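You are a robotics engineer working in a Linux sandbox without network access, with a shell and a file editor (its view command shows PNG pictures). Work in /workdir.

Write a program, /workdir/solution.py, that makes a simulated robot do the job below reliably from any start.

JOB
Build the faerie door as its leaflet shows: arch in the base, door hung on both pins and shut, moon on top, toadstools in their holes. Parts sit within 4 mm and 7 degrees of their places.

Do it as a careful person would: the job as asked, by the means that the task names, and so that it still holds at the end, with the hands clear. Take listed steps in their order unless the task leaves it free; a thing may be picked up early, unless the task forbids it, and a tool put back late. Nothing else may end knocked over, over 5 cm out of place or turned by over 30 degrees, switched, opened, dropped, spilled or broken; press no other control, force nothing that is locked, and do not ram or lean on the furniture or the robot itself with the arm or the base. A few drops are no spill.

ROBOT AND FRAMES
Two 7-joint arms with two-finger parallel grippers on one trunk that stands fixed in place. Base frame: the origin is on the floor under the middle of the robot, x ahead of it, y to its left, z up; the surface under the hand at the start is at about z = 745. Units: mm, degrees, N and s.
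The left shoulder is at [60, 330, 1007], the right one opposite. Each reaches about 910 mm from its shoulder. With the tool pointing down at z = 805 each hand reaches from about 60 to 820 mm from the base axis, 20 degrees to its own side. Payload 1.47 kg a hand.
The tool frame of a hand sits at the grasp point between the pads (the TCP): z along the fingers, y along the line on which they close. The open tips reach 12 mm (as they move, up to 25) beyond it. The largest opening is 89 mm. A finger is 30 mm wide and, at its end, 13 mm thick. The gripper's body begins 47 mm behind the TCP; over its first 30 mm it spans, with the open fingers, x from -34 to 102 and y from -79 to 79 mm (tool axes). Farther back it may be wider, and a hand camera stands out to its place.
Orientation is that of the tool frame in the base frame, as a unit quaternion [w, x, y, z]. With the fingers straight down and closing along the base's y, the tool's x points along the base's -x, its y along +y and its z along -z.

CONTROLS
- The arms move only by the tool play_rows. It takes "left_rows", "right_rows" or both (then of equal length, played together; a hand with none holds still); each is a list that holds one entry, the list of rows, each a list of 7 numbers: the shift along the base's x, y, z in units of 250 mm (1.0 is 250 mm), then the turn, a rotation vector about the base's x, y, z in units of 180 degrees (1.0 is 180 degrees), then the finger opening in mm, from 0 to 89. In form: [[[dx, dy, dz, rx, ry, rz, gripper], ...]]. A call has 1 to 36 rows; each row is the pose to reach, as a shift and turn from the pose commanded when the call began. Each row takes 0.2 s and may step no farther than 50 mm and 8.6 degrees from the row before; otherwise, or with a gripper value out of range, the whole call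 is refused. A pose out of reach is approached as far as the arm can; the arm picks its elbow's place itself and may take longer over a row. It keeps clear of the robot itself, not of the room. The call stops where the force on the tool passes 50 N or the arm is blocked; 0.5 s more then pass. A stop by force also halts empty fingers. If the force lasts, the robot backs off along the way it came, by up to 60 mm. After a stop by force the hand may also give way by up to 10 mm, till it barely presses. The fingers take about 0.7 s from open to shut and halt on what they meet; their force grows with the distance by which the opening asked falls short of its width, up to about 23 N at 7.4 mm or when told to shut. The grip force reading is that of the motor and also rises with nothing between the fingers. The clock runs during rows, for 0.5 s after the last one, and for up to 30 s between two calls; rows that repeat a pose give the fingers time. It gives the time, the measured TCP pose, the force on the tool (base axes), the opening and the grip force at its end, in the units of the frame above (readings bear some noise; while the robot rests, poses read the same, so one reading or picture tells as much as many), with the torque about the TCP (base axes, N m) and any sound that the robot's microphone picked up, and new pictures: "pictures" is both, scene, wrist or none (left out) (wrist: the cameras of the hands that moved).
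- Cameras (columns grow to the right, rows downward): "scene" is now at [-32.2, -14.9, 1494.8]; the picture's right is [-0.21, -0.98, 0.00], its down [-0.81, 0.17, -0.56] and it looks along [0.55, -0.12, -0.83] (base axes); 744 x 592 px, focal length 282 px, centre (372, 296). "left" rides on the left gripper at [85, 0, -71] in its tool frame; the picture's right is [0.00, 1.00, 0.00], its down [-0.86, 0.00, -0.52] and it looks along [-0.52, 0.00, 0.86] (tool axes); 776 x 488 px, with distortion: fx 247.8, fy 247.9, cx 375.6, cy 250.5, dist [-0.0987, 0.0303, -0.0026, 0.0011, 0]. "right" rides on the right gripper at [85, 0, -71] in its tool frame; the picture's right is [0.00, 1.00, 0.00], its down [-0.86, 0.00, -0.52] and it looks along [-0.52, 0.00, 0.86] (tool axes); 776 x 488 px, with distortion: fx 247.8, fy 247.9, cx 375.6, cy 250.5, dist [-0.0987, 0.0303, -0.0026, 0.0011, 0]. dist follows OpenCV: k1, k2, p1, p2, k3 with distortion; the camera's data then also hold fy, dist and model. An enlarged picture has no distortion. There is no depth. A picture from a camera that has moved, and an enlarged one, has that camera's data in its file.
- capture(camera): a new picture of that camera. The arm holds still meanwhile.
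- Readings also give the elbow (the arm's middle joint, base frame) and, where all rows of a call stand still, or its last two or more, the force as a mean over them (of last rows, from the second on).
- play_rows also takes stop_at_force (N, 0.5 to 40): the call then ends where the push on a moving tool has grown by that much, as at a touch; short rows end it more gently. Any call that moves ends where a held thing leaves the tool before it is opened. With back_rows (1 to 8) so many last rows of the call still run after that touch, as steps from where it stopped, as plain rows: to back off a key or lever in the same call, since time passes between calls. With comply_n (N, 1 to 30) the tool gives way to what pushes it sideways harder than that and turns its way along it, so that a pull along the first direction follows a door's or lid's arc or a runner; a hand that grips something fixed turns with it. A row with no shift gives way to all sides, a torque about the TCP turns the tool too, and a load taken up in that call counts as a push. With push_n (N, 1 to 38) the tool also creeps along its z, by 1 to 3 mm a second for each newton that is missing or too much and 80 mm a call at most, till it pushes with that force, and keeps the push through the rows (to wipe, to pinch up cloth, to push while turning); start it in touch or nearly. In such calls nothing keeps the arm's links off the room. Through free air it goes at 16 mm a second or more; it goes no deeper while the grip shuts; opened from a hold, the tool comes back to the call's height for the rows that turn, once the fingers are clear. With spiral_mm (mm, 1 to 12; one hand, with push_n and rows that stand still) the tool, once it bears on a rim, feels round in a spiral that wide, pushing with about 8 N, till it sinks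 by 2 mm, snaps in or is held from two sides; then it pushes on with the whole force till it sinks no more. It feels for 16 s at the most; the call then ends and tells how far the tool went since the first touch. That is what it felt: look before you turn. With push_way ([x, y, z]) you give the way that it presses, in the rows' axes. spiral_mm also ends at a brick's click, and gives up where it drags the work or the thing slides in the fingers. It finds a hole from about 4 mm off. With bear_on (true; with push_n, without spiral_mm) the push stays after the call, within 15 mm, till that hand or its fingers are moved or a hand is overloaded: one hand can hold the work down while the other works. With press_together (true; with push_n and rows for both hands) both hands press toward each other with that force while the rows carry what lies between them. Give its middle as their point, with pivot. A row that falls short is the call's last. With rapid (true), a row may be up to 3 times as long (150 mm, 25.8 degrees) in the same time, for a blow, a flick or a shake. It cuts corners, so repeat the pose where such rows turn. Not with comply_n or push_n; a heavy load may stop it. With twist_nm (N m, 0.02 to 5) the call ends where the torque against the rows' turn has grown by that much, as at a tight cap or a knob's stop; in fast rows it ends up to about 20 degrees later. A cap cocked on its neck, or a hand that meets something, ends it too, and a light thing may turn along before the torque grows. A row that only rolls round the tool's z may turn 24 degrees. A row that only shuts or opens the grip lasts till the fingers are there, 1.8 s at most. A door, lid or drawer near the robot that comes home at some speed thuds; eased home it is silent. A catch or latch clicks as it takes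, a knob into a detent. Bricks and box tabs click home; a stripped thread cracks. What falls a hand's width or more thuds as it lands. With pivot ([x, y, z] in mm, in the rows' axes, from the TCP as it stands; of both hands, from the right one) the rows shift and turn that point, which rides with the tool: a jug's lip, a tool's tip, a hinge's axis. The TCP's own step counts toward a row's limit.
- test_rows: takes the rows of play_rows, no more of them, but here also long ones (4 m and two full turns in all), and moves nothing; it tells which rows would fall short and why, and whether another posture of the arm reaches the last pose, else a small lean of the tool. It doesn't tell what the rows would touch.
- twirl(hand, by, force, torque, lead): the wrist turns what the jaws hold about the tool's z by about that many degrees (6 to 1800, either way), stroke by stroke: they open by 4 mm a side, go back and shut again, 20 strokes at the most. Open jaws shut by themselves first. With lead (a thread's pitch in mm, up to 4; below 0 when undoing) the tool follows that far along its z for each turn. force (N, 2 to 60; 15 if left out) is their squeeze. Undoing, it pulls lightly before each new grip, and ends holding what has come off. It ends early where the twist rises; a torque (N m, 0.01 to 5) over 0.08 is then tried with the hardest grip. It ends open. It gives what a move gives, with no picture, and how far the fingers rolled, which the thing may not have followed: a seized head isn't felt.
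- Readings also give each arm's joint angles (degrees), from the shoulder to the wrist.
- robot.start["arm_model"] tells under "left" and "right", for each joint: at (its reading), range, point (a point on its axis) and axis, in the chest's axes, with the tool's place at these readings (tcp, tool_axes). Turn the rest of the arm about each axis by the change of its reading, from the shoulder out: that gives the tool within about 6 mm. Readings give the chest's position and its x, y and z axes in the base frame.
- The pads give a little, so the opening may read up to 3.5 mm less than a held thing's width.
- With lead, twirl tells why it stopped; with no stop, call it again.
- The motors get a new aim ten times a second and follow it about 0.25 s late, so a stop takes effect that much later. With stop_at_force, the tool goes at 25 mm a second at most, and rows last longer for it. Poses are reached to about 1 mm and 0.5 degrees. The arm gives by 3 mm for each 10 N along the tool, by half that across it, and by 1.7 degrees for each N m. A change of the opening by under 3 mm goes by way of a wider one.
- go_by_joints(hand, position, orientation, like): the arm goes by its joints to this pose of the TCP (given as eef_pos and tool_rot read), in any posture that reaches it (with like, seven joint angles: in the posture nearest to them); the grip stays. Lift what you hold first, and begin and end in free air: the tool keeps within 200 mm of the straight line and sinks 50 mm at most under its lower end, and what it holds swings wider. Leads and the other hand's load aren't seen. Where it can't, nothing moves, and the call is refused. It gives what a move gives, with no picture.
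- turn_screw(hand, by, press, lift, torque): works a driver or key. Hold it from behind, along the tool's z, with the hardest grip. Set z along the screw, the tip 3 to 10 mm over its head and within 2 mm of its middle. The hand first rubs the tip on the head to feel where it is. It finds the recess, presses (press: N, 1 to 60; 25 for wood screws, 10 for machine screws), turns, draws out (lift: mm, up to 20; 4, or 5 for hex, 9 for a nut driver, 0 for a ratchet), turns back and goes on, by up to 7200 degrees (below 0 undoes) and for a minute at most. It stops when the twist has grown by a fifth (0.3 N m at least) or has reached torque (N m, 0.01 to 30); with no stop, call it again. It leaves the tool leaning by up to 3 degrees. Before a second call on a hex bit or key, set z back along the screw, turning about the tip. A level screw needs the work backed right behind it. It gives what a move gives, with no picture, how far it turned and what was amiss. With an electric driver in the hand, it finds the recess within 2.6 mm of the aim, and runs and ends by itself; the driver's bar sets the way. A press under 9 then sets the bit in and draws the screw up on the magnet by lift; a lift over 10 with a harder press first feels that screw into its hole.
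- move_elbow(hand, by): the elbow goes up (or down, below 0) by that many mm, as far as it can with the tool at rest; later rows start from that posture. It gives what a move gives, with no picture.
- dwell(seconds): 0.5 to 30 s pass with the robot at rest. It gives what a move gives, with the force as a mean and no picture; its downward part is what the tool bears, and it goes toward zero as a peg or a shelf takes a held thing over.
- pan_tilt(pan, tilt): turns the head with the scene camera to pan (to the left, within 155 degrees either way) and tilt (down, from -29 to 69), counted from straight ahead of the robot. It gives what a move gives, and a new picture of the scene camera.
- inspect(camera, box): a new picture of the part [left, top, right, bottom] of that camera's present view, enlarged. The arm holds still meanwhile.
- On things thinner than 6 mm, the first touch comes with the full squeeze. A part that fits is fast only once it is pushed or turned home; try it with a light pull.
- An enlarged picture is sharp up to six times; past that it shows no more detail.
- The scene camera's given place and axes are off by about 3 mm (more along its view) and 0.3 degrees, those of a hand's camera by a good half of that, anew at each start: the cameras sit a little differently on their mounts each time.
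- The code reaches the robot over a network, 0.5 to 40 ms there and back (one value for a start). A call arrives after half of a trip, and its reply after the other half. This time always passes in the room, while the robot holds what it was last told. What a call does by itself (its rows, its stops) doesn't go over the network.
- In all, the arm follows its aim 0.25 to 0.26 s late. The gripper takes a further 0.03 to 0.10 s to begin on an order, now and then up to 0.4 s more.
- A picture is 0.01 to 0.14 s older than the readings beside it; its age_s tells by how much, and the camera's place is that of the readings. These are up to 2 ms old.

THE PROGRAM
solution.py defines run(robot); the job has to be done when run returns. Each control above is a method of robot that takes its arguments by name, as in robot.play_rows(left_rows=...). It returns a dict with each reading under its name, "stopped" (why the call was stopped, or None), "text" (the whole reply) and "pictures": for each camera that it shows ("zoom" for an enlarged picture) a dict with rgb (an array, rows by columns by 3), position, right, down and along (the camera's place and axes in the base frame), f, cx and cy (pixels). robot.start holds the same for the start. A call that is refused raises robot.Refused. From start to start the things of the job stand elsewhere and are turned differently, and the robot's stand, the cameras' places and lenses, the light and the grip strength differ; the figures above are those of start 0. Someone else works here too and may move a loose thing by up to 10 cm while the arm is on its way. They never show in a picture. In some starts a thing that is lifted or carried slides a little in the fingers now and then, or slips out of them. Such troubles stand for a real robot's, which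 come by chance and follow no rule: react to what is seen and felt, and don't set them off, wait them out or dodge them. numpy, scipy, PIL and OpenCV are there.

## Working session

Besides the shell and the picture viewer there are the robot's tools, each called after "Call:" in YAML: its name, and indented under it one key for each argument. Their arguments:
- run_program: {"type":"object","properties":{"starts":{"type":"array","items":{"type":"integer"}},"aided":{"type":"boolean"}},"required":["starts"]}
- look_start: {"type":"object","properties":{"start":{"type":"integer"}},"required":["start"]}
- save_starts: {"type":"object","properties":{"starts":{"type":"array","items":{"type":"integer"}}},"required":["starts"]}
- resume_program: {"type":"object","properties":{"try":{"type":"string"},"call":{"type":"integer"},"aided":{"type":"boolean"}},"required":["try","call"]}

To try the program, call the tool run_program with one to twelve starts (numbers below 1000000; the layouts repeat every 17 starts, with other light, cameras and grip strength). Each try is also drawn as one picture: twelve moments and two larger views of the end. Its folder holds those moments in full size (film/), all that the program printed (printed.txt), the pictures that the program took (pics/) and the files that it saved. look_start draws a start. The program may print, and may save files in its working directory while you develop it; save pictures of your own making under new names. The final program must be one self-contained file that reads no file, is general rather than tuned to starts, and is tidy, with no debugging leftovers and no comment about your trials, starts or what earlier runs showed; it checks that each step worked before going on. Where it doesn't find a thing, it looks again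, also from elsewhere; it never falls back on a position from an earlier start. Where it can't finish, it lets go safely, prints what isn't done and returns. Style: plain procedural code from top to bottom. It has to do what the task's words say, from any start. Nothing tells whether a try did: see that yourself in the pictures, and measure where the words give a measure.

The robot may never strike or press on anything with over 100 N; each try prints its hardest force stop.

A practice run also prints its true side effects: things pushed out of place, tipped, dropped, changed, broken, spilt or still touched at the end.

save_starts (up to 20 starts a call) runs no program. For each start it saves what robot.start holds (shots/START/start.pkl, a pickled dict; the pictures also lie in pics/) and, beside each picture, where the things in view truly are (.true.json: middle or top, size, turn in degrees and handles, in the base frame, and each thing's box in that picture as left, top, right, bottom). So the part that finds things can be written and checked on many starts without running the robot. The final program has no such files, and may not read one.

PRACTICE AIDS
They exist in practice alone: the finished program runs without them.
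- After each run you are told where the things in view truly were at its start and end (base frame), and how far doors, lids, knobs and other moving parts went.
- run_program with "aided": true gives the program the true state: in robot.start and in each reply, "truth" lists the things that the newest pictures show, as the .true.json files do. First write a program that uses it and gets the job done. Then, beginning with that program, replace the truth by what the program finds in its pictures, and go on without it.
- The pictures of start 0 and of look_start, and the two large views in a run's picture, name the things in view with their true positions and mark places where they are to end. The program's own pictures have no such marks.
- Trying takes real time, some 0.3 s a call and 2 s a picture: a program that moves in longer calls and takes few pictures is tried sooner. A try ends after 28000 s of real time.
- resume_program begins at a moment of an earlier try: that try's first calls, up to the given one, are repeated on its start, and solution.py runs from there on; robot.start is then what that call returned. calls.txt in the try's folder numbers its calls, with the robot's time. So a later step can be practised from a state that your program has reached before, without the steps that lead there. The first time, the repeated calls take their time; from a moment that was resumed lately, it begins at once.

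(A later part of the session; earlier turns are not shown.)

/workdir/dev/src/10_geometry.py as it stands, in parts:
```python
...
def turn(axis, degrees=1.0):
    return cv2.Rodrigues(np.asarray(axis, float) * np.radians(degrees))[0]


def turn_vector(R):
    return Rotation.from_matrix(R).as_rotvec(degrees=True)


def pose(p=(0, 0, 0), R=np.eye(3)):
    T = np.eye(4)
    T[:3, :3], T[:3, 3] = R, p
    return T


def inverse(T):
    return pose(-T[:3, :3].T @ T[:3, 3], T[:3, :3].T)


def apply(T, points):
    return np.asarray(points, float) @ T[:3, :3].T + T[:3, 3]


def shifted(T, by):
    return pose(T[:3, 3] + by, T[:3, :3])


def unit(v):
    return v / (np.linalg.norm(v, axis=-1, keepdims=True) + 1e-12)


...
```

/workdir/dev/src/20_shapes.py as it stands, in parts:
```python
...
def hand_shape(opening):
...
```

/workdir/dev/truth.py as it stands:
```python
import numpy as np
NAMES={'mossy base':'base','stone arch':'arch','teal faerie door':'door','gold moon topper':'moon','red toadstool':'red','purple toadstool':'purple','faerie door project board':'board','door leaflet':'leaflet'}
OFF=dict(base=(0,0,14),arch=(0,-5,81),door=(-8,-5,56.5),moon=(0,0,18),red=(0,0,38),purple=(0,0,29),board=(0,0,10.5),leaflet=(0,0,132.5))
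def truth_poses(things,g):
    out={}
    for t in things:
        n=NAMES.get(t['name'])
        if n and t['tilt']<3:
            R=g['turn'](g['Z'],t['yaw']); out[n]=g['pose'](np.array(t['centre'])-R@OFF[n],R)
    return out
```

```bash
cd /workdir; cat > dev/src/30_vision.py <<'E'
# ---------------------------------------------------------------- pictures

# Hue, saturation and brightness of each paint, with the table top taken as white.
COLOURS = dict(stone=((12, 68), (0.07, 0.33), (0.15, 0.85)), teal=((155, 205), (0.27, 2), (0.12, 2)),
               gold=((30, 54), (0.64, 2), (0.15, 3)), red=((-14, 14), (0.5, 2), (0.15, 3)),
               purple=((252, 305), (0.24, 2), (0.12, 2)), moss=((64, 100), (0.27, 0.62), (0.12, 0.9)),
               wood=((20, 46), (0.27, 0.64), (0.4, 3)), iron=((-180, 540), (-1, 2), (-1, 0.27)),
               cream=((22, 62), (0.1, 0.33), (0.55, 3)), paper=((-180, 540), (-1, 0.2), (1.0, 3)),
               plain=((0, 0), (2, 2), (0, 0)))


def likeness(rgb, paint):
    """From 0 to 1: how much each colour looks like a paint."""
    h, s, v = np.moveaxis(cv2.cvtColor(rgb, cv2.COLOR_RGB2HSV), -1, 0)
    hues, sats, values = COLOURS[PAINTS[paint]]
    h = (h - np.mean(hues) + 180) % 360 - 180 + np.mean(hues)
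    like = 1.0
    for channel, (low, high), soft in ((h, hues, 8), (s, sats, 0.07), (v, values, 0.14)):
        like = like * np.clip(np.minimum(channel - low, high - channel) / soft + 0.5, 0, 1)
    return like.astype(np.float32)


def paint_map(shot, paint):
    if paint not in shot['maps']:
        shot['maps'][paint] = likeness(shot['rgb'], paint)
    return shot['maps'][paint]


def project(shot, points):
    """Pixels and depths of points in the base frame."""
    local = apply(inverse(shot['camera']), points)
    depth = np.maximum(local[..., 2], 1.0)
    return local[..., :2] / depth[..., None] * shot['f'] + shot['centre'], depth


def rays(shot, pixels):
    local = np.c_[(np.reshape(pixels, (-1, 2)) - shot['centre']) / shot['f'], np.ones(np.size(pixels) // 2)]
    return unit(local @ shot['camera'][:3, :3].T)


def at_height(shot, pixels, z):
    eye, ways = shot['camera'][:3, 3], rays(shot, pixels)
    return eye + ways * ((z - eye[2]) / np.minimum(ways[:, 2:], -0.01))


def framed(shot, pixels, margin=0):
    return ((pixels >= margin) & (pixels <= np.array(shot['rgb'].shape[1::-1]) - 1 - margin)).all(axis=-1)


def lookup(image, pixels, outside=0.0):
    u, v = np.moveaxis(np.rint(np.clip(pixels, -1, 9999)).astype(int), -1, 0)
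    inside = (u >= 0) & (v >= 0) & (u < image.shape[1]) & (v < image.shape[0])
    return np.where(inside, image[v * inside, u * inside], outside)


def outline_mask(shot, shape, T, grow=0):
    mask = np.zeros(shot['rgb'].shape[:2], np.uint8)
    for piece in shape['solids']:
        pixels, depth = project(shot, apply(T, piece['hull'].points))
        if depth.min() > 10:
            cv2.fillConvexPoly(mask, cv2.convexHull(np.rint(pixels).astype(np.int32)), 1)
    return cv2.dilate(mask, np.ones((2 * grow + 1,) * 2, np.uint8)) > 0


def hidden(points, eye, things):
    """Which points lie behind one of the (shape, pose) things, seen from the eye."""
    blocked = np.zeros(len(points), bool)
    starts = points + 2.0 * unit(eye - points)
    for shape, T in things:
        middle = apply(T, shape['middle'])
        near = np.linalg.norm(np.cross(unit(points - eye), middle - eye), axis=1) < shape['radius']
        normals, offsets = shape['planes'][:, :3], shape['planes'][:, 3]
        here = apply(inverse(T), starts[near]) @ normals.T + offsets
        slope = apply(inverse(T), eye) @ normals.T + offsets - here
        crossing = -here / np.where(abs(slope) < 1e-9, 1e-9, slope)
        enter = np.maximum.reduceat(np.where(slope < 0, crossing, 0), shape['starts'], axis=1).clip(0)
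        leave = np.minimum.reduceat(np.where(slope >= 0, crossing, 1), shape['starts'], axis=1).clip(None, 1)
        blocked[near] |= (enter < leave).any(axis=1)
    return blocked


# ---------------------------------------------------------------- fitting a shape to pictures

def match_edges(shape, T, shot, reach, others):
    """For each edge sample in view, the likeliest places of that edge in the picture, within reach mm."""
    edges, eye = shape['edges'], shot['camera'][:3, 3]
    towards = unit(apply(inverse(T), eye) - edges[:, :3])
    n1, n2 = edges[:, 6:9], edges[:, 9:12]
    f1, f2, bend = (n1 * towards).sum(axis=1), (n2 * towards).sum(axis=1), (n1 * n2).sum(axis=1)
    border = (f1 * f2 < 0) | ((bend > 0.9999) & (f1 > 0.2))
    crease = (bend < 0.6) & (np.minimum(f1, f2) > 0.15) & (reach < 3)
    points = apply(T, edges[:, :3])
    use = (border | crease) & (abs((edges[:, 3:6] * towards).sum(axis=1)) < 0.97) & framed(shot, project(shot, points)[0], 4)
    use[use] = ~hidden(points[use], eye, [(shape, T), *others, *shot['hands']])
    edges, points, border = edges[use], points[use], border[use]
    if not len(edges):
        return None
    pixels, depth = project(shot, points)
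    along = unit(project(shot, points + 0.1 * edges[:, 3:6] @ T[:3, :3].T)[0] - pixels)
    across = along[:, ::-1] * (1, -1)
    outward = project(shot, points + 0.1 * edges[:, 12:15] @ T[:3, :3].T)[0] - pixels
    across *= np.where((across * outward).sum(axis=1) < 0, -1, 1)[:, None]
    pitch = np.maximum(reach * shot['f'] / depth / 14, 0.6)
    offsets = pitch[:, None] * np.arange(-18, 19)
    profile = 0
    for aside in (-1.5, 0, 1.5):
        grid = ((pixels + aside * along)[:, None] + offsets[..., None] * across[:, None]).astype(np.float32)
        profile = profile + cv2.remap(shot['rgb'], grid, None, cv2.INTER_LINEAR, borderMode=cv2.BORDER_REPLICATE) / 3
    like = np.zeros(offsets.shape, np.float32)
    for paint in np.unique(edges[:, 15]).astype(int):
        like[edges[:, 15] == paint] = likeness(profile[edges[:, 15] == paint], paint)
    rise = np.linalg.norm(profile[:, 5:-3] - profile[:, 3:-5], axis=2)
    contrast = rise / (profile[:, 4:-4].mean(axis=2) + 0.15)
    ends_here = like[:, :-8] * (1 - like[:, 8:])
    worth = contrast ** 2 / (contrast ** 2 + 0.12 ** 2) * np.where(border[:, None], 0.25 + 0.75 * ends_here, 0.3)
    before, peak, after = rise[:, :-2], rise[:, 1:-1], rise[:, 2:]
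    worth = worth[:, 1:-1] * ((peak >= before) & (peak > after)) * np.sqrt(peak / (peak.max(axis=1, keepdims=True) + 1e-6))
    place = offsets[:, 5:-5] + pitch[:, None] * (after - before) / (2 * np.maximum(2 * peak - before - after, 1e-6))
    best = np.argsort(-worth, axis=1)[:, :3]
    return dict(shot=shot, local=edges[:, :3], across=across, border=border, worth=np.take_along_axis(worth, best, 1),
                place=np.take_along_axis(place, best, 1) + (pixels * across).sum(axis=1)[:, None])


def misfits(match, T, spread):
    """Each sample's distance to its best match in mm, that match's weight, and the way to move it there."""
    shot, across = match['shot'], match['across']
    points = apply(T, match['local'])
    pixels, depth = project(shot, points)
    miss = (match['place'] - (pixels * across).sum(axis=1)[:, None]) * (depth / shot['f'])[:, None]
    spread = np.maximum(spread, 0.6 * depth / shot['f'])[:, None]
    weight = match['worth'] / (1 + (miss / spread) ** 2) ** 2
    pick = np.arange(len(miss)), weight.argmax(axis=1)
    ways = np.c_[across, -((pixels - shot['centre']) * across).sum(axis=1) / shot['f']] @ shot['camera'][:3, :3].T
    return miss[pick], weight[pick], points, ways


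def fit(shape, T, shots, reaches=(6, 3, 1.5), doubt=(20, 20, 20, 20, 20, 20), axes=np.eye(3), others=(), mount=False):
    """Moves a shape from T till its edges lie on those in the pictures.

    doubt says how far T may be off along and about the given axes. With mount, the camera's place on
    the hand is fitted too. Gives the pose, the share of edges that were met, and the mount's correction.
    """
    frame = np.kron(np.eye(2), axes)
    prior = np.diag(np.r_[np.zeros(6), 1 / np.array([2, 2, 2, 0.2, 0.2, 0.2]) ** 2 if mount else np.full(6, 1e9)])
    prior[:6, :6] = frame @ np.diag(1 / np.array(doubt, float) ** 2) @ frame.T
    moved, matches, correction = np.zeros(12), [], np.eye(4)
    cameras, shots = [shot['camera'] for shot in shots], [dict(shot) for shot in shots]
    for reach in reaches:
        matches = [m for m in (match_edges(shape, T, shot, reach, others) for shot in shots) if m]
        for spread in reach * np.array([0.8, 0.55, 0.4, 0.3, 0.25]):
            middle = apply(T, shape['middle'])
            normal, pull = prior.copy(), -prior @ moved
            for match in matches:
                miss, weight, points, ways = misfits(match, T, spread)
                eye, axes_of_camera = match['shot']['camera'][:3, 3], match['shot']['camera'][:3, :3]
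                J = np.c_[ways, np.radians(np.cross(points - middle, ways)), -ways @ axes_of_camera,
                          -np.radians(np.cross(points - eye, ways)) @ axes_of_camera]
                normal += J.T * weight @ J / 0.7 ** 2
                pull += J.T * weight @ miss / 0.7 ** 2
            step = np.linalg.solve(normal, pull)
            moved += step
            T = pose(middle + step[:3], turn(step[3:6])) @ shifted(T, -middle)
            correction = pose(moved[6:9], turn(moved[9:]))
            for shot, camera in zip(shots, cameras):
                shot['camera'] = camera @ correction
    met = [misfits(match, T, 0.6)[1][match['border']] for match in matches]
    met = np.concatenate(met + [np.zeros(5)])
    return T, float(np.minimum(met * 2, 1).mean()), correction


E
cat > dev/off.py <<'E'
"""offline helpers"""
import sys,pickle,glob,time
sys.path.insert(0,'/workdir/dev')
exec(''.join(open(f).read() for f in sorted(glob.glob('/workdir/dev/src/[123]*.py'))))
from truth import *
np.set_printoptions(suppress=True,precision=2,linewidth=170)
def qT(pr): return pose(pr[0],pr[1])
def white_of(p):
    s=mk(p,np.ones(3))
    g=np.array([(x,y,745) for x in range(250,650,10) for y in range(-400,400,10)],float)
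    px=project(s,g)[0];px=px[framed(s,px)].round().astype(int);v=s['rgb'][px[:,1],px[:,0]]
    v=v[v.min(1)>.75*v.max(1)];return np.median(v[v.sum(1)>np.percentile(v.sum(1),40)],0)
def mk(p,white,cal=np.eye(4)):
    C=np.array([p['right'],p['down'],p['along']]).T;u,_,vt=np.linalg.svd(C)
    hands=[]
    if 'L' in p: hands=[(hand_shape(round(p['wl'])),qT(p['L'])),(hand_shape(round(p['wr'])),qT(p['R']))]
    return dict(rgb=cv2.GaussianBlur(p['rgb'].astype('f4'),(0,0),0.8)/np.float32(white),camera=pose(p['position'],u@vt)@cal,f=p['f'],centre=np.array([p['cx'],p['cy']])-.5,maps={},hands=hands)
def show(shot,items,scale=1,others=(),crop=False):
    im=(np.clip(shot['rgb']*.7,0,1)**.75*255).astype('u1')[...,::-1].copy()
    im=cv2.resize(im,None,fx=scale,fy=scale,interpolation=cv2.INTER_CUBIC);allp=[]
    for shape,T in items:
        m=match_edges(shape,T,shot,1.5,others)
        if not m: continue
        miss,w,pts,_=misfits(m,T,.6)
        px=(project(shot,pts)[0]+.5)*scale-.5;allp.append(px)
        for (u,v),ww,b in zip(px,w,m['border']):
            cv2.circle(im,(int(u*8),int(v*8)),8,((0,255,0) if ww>.25 else (0,0,255)) if b else (255,160,0),-1,cv2.LINE_AA,3)
    if crop and allp:
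        p=np.vstack(allp);a=np.maximum(p.min(0)-15,0).astype(int);b=(p.max(0)+15).astype(int);im=im[a[1]:b[1],a[0]:b[0]]
    return im
def sheet(ims,cols,out='/tmp/a.png',w=600,h=450):
    M=np.zeros((h*((len(ims)+cols-1)//cols),w*cols,3),'u1')
    for k,i in enumerate(ims):
        s=min(w/i.shape[1],h/i.shape[0]);i=cv2.resize(i,(int(i.shape[1]*s),int(i.shape[0]*s)),interpolation=cv2.INTER_AREA if s<1 else cv2.INTER_CUBIC)
        M[h*(k//cols):h*(k//cols)+i.shape[0],w*(k%cols):w*(k%cols)+i.shape[1]]=i
    cv2.imwrite(out,M)
def desc(T): return f"{T[:3,3].round(1)} rv{turn_vector(T[:3,:3]).round(1)}"
def load7(s):
    import json
    d=pickle.load(open(f'/workdir/runs/007_start{s}/out.pkl','rb'))
    W={'scene':white_of(d['scenez']),'left':white_of(d['L10']),'right':white_of(d['R-10'])}
    th=sum([json.load(open(f'/workdir/shots/{s}/pics/000_{c}.true.json'))['things'] for c in ('scene','left','right')],[])
    return d,W,truth_poses(th,globals())
E
cat > /tmp/t.py <<'E'
exec(open('/workdir/dev/off.py').read())
ims=[]
for s in (5,6,15):
    d,W,TT=load7(s)
    shots=[mk(d[k],W['right']) for k in d if k.startswith('Rbase')]
    t=time.time();T,q,cal=fit(SHAPES['base'],TT['base'],shots,(6,3,1.5,1.5),mount=True)
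    print(s,desc(TT['base']),desc(T),round(q,2),desc(cal),time.time()-t)
    if s==15: ims+=[show(mk(d['Rbase-10'],W['right'],cal),[(SHAPES['base'],T)],2,crop=True),]
    shots=[mk(d[k],W['left']) for k in d if k.startswith('Larch')]
    T,q,c=fit(SHAPES['arch'],TT['arch'],shots,(6,3,1.5,1.5),mount=True,others=[(SHAPES['board'],TT['board'])]);print('arch',desc(TT['arch']),desc(T),round(q,2),desc(c))
    if s==15: ims+=[show(mk(d['Larch0'],W['left'],c),[(SHAPES['arch'],T)],2,crop=True),]
    shots=[mk(d[k],W['left'],c) for k in d if k.startswith('Ldoor')]
    T,q,_=fit(SHAPES['door'],TT['door'],shots,(6,3,1.5,1.5),others=[(SHAPES['board'],TT['board'])]);print('door',desc(TT['door']),desc(T),round(q,2))
    if s==15: ims+=[show(shots[0],[(SHAPES['door'],T)],2,crop=True),]
    shots=[mk(d[k],W['right'],cal) for k in ('R-10','R-90','R-180')]
    T,q,_=fit(SHAPES['board'],TT['board'],shots,(6,3,1.5,1.5),others=[(SHAPES[n],TT[n]) for n in ('base','arch','door')]);print('board',desc(TT['board']),desc(T),round(q,2))
    if s==15: ims+=[show(shots[0],[(SHAPES['board'],T)],2,crop=True),]
sheet(ims,2,w=950,h=700)
E
python3 /tmp/t.py
```

```text
5 [ 509. -199.  754.] rv[  0.   0. -44.] [ 509. -199.  754.] rv[  0.   0. -44.] 0.0 [0. 0. 0.] rv[0. 0. 0.] 0.03417181968688965
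arch [494.  83. 754.] rv[  0.   0. -90.] [494.  83. 754.] rv[  0.   0. -90.] 0.0 [0. 0. 0.] rv[0. 0. 0.]
door [385.   83.  753.5] rv[  0.   0. -90.] [385.   83.  753.5] rv[  0.   0. -90.] 0.0
board [424.  -47.  744.5] rv[  0.   0. -90.] [424.  -47.  744.5] rv[  0.   0. -90.] 0.0
6 [ 626. -206.  754.] rv[  0.   0. -68.] [ 626. -206.  754.] rv[  0.   0. -68.] 0.0 [0. 0. 0.] rv[0. 0. 0.] 0.02897953987121582
arch [585.  40. 754.] rv[  0.   0. -90.] [585.  40. 754.] rv[  0.   0. -90.] 0.0 [0. 0. 0.] rv[0. 0. 0.]
door [477.   40.  753.5] rv[  0.   0. -90.] [477.   40.  753.5] rv[  0.   0. -90.] 0.0
board [517.  -90.  744.5] rv[  0.   0. -90.] [517.  -90.  744.5] rv[  0.   0. -90.] 0.0
15 [489. -66. 754.] rv[  -0.   -0. -154.] [489. -66. 754.] rv[  -0.   -0. -154.] 0.0 [0. 0. 0.] rv[0. 0. 0.] 0.02799057960510254
arch [493.  108.9 754. ] rv[ -0.  -0. -91.] [493.  108.9 754. ] rv[ -0.  -0. -91.] 0.0 [0. 0. 0.] rv[0. 0. 0.]
door [384.9 109.9 753.5] rv[ -0.  -0. -91.] [384.9 109.9 753.5] rv[ -0.  -0. -91.] 0.0
board [422.  -20.  744.5] rv[ -0.  -0. -91.] [422.  -20.  744.5] rv[ -0.  -0. -91.] 0.0
```

View /tmp/a.png

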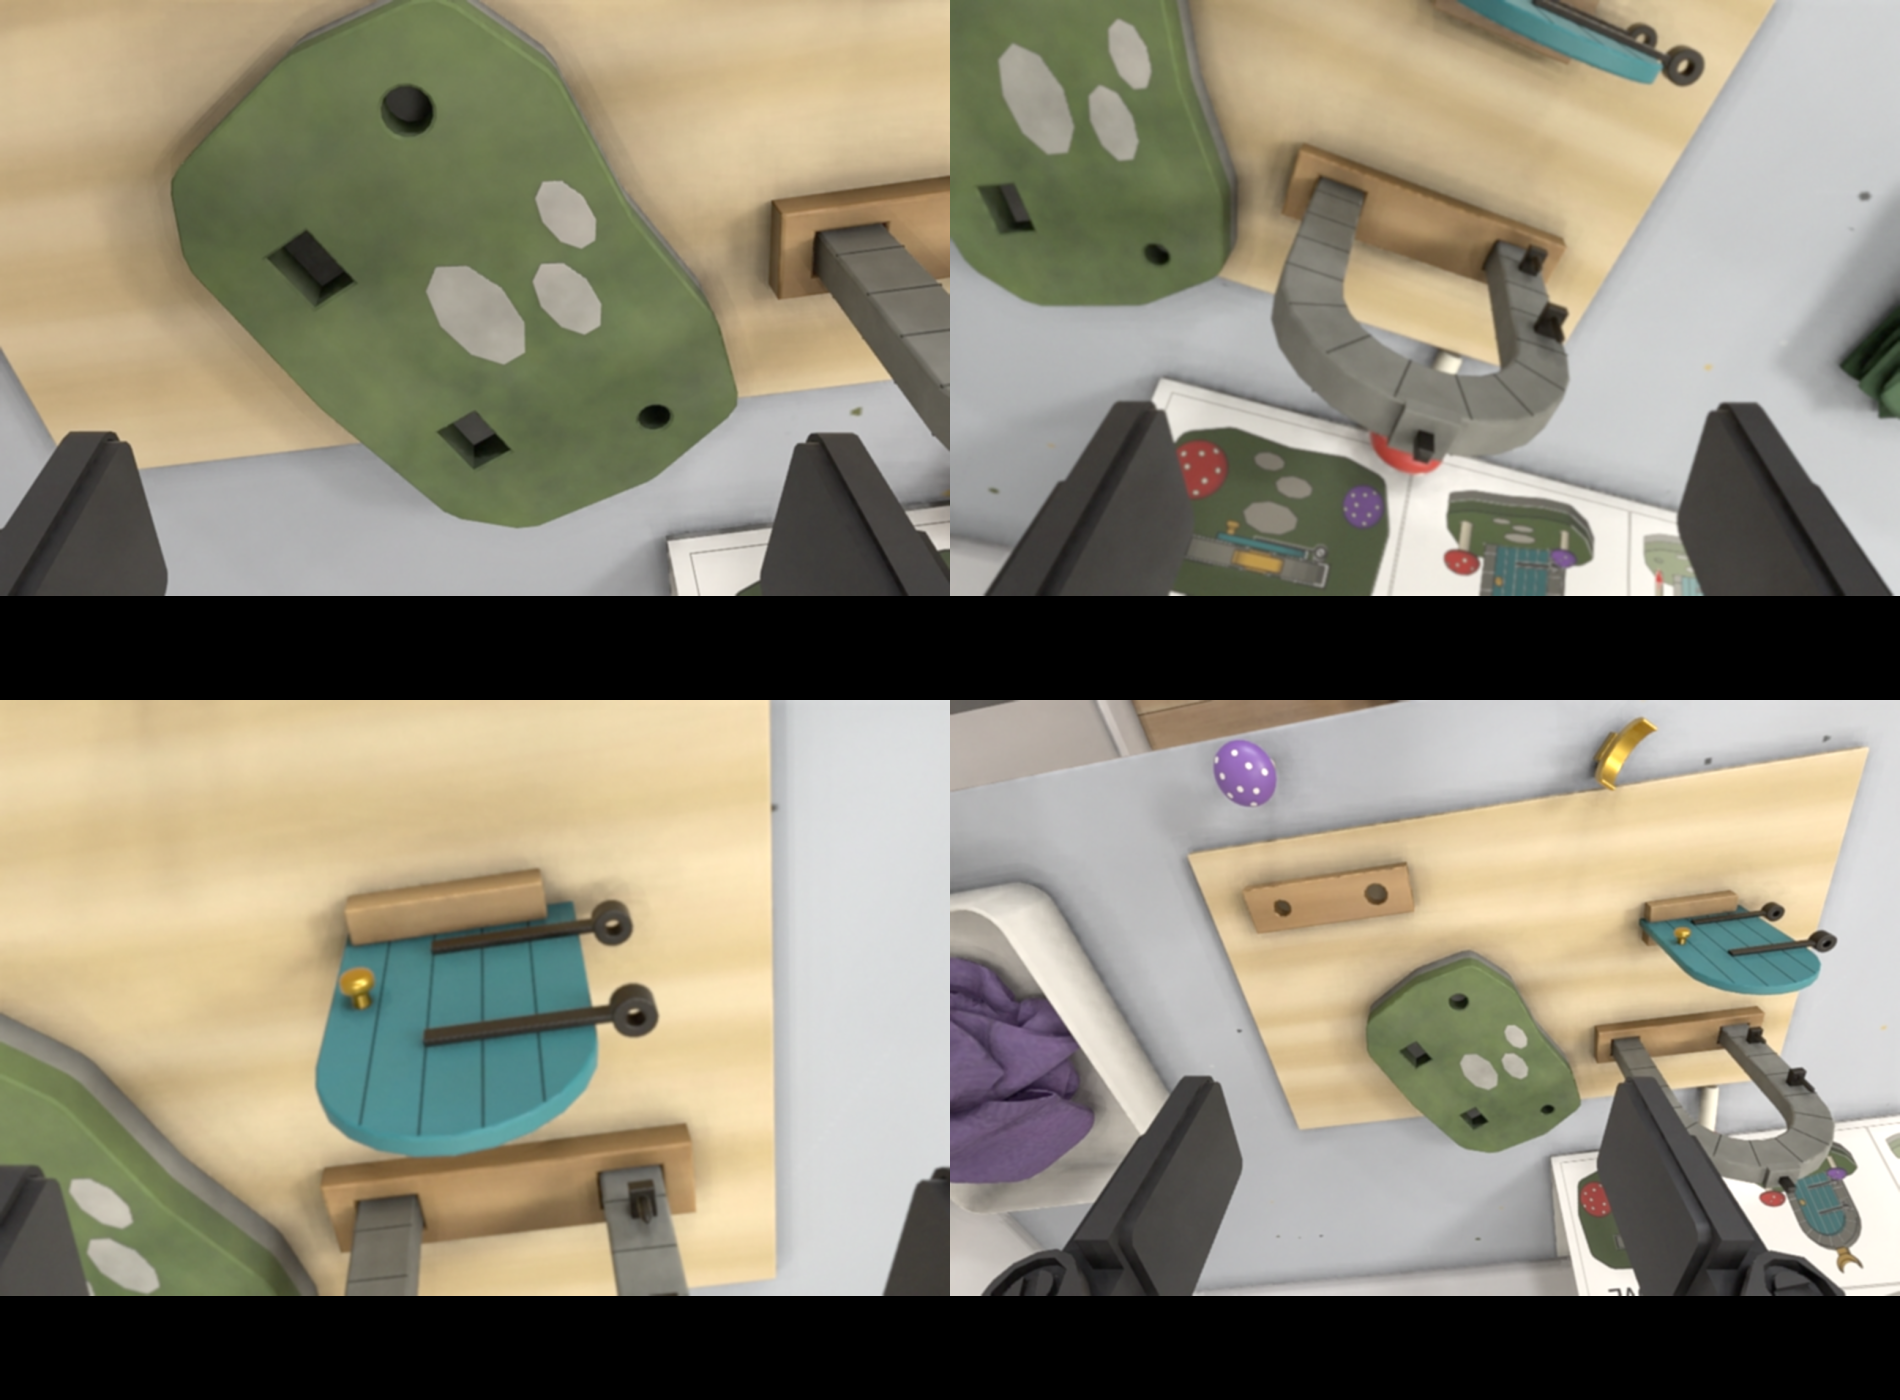

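```bash
cd /workdir && ls . dev dev/src runs && cat dev/src/10_geometry.py
```

```text
.:
dev
pics
runs
shots
solution.py
start0

dev:
dumpimg.py
e1.py
e2.py
e3.py
lib0.py
mont.py
off.py
rect.py
src
truth.py

dev/src:
10_geometry.py
20_shapes.py
30_vision.py

runs:
002_start1
003_start1
004_start1
005_start14
005_start3
006_start15
006_start5
006_start6
007_start15
007_start5
007_start6
"""Builds the faerie door: arch, door, moon, toadstools, in the leaflet's order.

Every part has a shape model. Parts are found by colour, measured by fitting the model's
edges to pictures, and measured again in the hand just before they are lowered into place.
Poses are 4 x 4 matrices in the base frame; lengths are in mm and angles in degrees.
"""
from functools import lru_cache
from itertools import product

import cv2
import numpy as np
from scipy.spatial import ConvexHull
from scipy.spatial.transform import Rotation

X, Y, Z = np.eye(3)
RANDOM = np.random.default_rng(0)


# ---------------------------------------------------------------- poses

def turn(axis, degrees=1.0):
    return cv2.Rodrigues(np.asarray(axis, float) * np.radians(degrees))[0]


def turn_vector(R):
    return Rotation.from_matrix(R).as_rotvec(degrees=True)


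def pose(p=(0, 0, 0), R=np.eye(3)):
    T = np.eye(4)
    T[:3, :3], T[:3, 3] = R, p
    return T


def inverse(T):
    return pose(-T[:3, :3].T @ T[:3, 3], T[:3, :3].T)


def apply(T, points):
    return np.asarray(points, float) @ T[:3, :3].T + T[:3, 3]


def shifted(T, by):
    return pose(T[:3, 3] + by, T[:3, :3])


def unit(v):
    return v / (np.linalg.norm(v, axis=-1, keepdims=True) + 1e-12)


def angle(a, b):
    return np.degrees(np.arccos(np.clip(unit(a) @ unit(b), -1, 1)))


def apart(A, B):
    """Distance and angle between two poses."""
    return np.linalg.norm(A[:3, 3] - B[:3, 3]), np.linalg.norm(turn_vector(A[:3, :3] @ B[:3, :3].T))


# ---------------------------------------------------------------- shape models

PAINTS = ['plain', 'stone', 'teal', 'gold', 'red', 'purple', 'moss', 'wood', 'iron', 'cream', 'paper']


def solid(corners, paint='plain'):
    """A convex piece."""
    hull = ConvexHull(np.array(corners, float))
    planes = hull.equations[np.unique(hull.equations.round(5) + 0.0, axis=0, return_index=True)[1]]
    return dict(hull=hull, planes=planes, paint=PAINTS.index(paint))


def block(xs, ys, zs, paint='plain'):
    return solid(list(product(xs, ys, zs)), paint)


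def slab(outline, ys, paint):
    """An outline in x and z, drawn out along y."""
    return solid([(x, y, z) for x, z in outline for y in ys], paint)


def arc(x, y, radius, first=0, last=360, sides=16):
    a = np.radians(np.linspace(first, last, sides + 1))
    return np.c_[np.cos(a), np.sin(a)] * radius + (x, y)


def lathe(x, y, profile, paint, sides=16):
    """A profile of (radius, z), turned about an upright axis."""
    return solid([(u, v, z) for r, z in profile for u, v in arc(x, y, r, sides=sides)[:-1]], paint)


def band(outer, inner, ys, paint):
    return [slab([*outer[i:i + 2], *inner[i:i + 2]], ys, paint) for i in range(len(outer) - 1)]


def oblong(x, y, width, depth):
    return np.array([(-1, -1), (1, -1), (1, 1), (-1, 1), (-1, -1)]) * (width / 2, depth / 2) + (x, y)


def patch(outline, z, paint, frame=np.eye(4)):
    """Edges round a hole or spot (outline anticlockwise) in a face of the given paint."""
    corners, up = apply(frame, [(u, v, z) for u, v in outline]), frame[:3, 2]
    return [(a, b, up, up, np.cross(up, unit(b - a)), PAINTS.index(paint)) for a, b in zip(corners, corners[1:])]


def gaps(shape, points):
    """About how far each point lies outside a shape; below 0 inside it."""
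    beyond = points @ shape['planes'][:, :3].T + shape['planes'][:, 3]
    return np.maximum.reduceat(beyond, shape['starts'], axis=1).min(axis=1)


def make_shape(solids, patches=(), step=2.0, skin_step=4.0):
    """Joins convex pieces, and spreads sample points over their skin and along their edges."""
    shape = dict(planes=np.vstack([s['planes'] for s in solids]), solids=solids,
                 starts=np.cumsum([0] + [len(s['planes']) for s in solids[:-1]]),
                 corners=np.vstack([s['hull'].points for s in solids]))
    edges, skin = [], []
    for piece in solids:
        hull = piece['hull']
        normals, facets = hull.equations[:, :3], hull.points[hull.simplices]
        for i, k in product(range(len(normals)), range(3)):
            j = hull.neighbors[i, k]
            if j > i and normals[i] @ normals[j] < 0.9999:
                a, b = np.delete(facets[i], k, axis=0)
                edges.append((a, b, normals[i], normals[j], unit(normals[i] + normals[j]), piece['paint']))
        areas = np.linalg.norm(np.cross(facets[:, 1] - facets[:, 0], facets[:, 2] - facets[:, 0]), axis=1)
        pick = RANDOM.choice(len(areas), int(hull.area / skin_step ** 2) + 1, p=areas / areas.sum())
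        points = np.einsum('ni,nij->nj', RANDOM.dirichlet([1, 1, 1], len(pick)), facets[pick])
        skin.append(np.c_[points, normals[pick], np.full(len(pick), piece['paint'])])
    samples = []
    for a, b, n1, n2, out, paint in edges + list(patches):
        count = max(1, round(np.linalg.norm(b - a) / step))
        samples += [[*(a + (b - a) * (i + 0.5) / count), *unit(b - a), *n1, *n2, *out, paint] for i in range(count)]
    samples, skin = np.array(samples), RANDOM.permutation(np.vstack(skin))
    at, n1, n2 = samples[:, :3], samples[:, 6:9], samples[:, 9:12]
    bare = (gaps(shape, at + 0.1 * n1 - 0.05 * n2) > 0) & (gaps(shape, at + 0.1 * n2 - 0.05 * n1) > 0)
    shape['edges'] = samples[bare | (n1 == n2).all(axis=1)]
    shape['skin'] = skin[gaps(shape, skin[:, :3] + 0.1 * skin[:, 3:6]) > 0]
    shape['area'] = len(shape['skin']) * skin_step ** 2
    shape['paint'] = solids[0]['paint']
    shape['middle'] = shape['skin'][shape['skin'][:, 6] == shape['paint'], :3].mean(axis=0)
    shape['radius'] = np.linalg.norm(shape['corners'] - shape['middle'], axis=1).max()
    return shape
```

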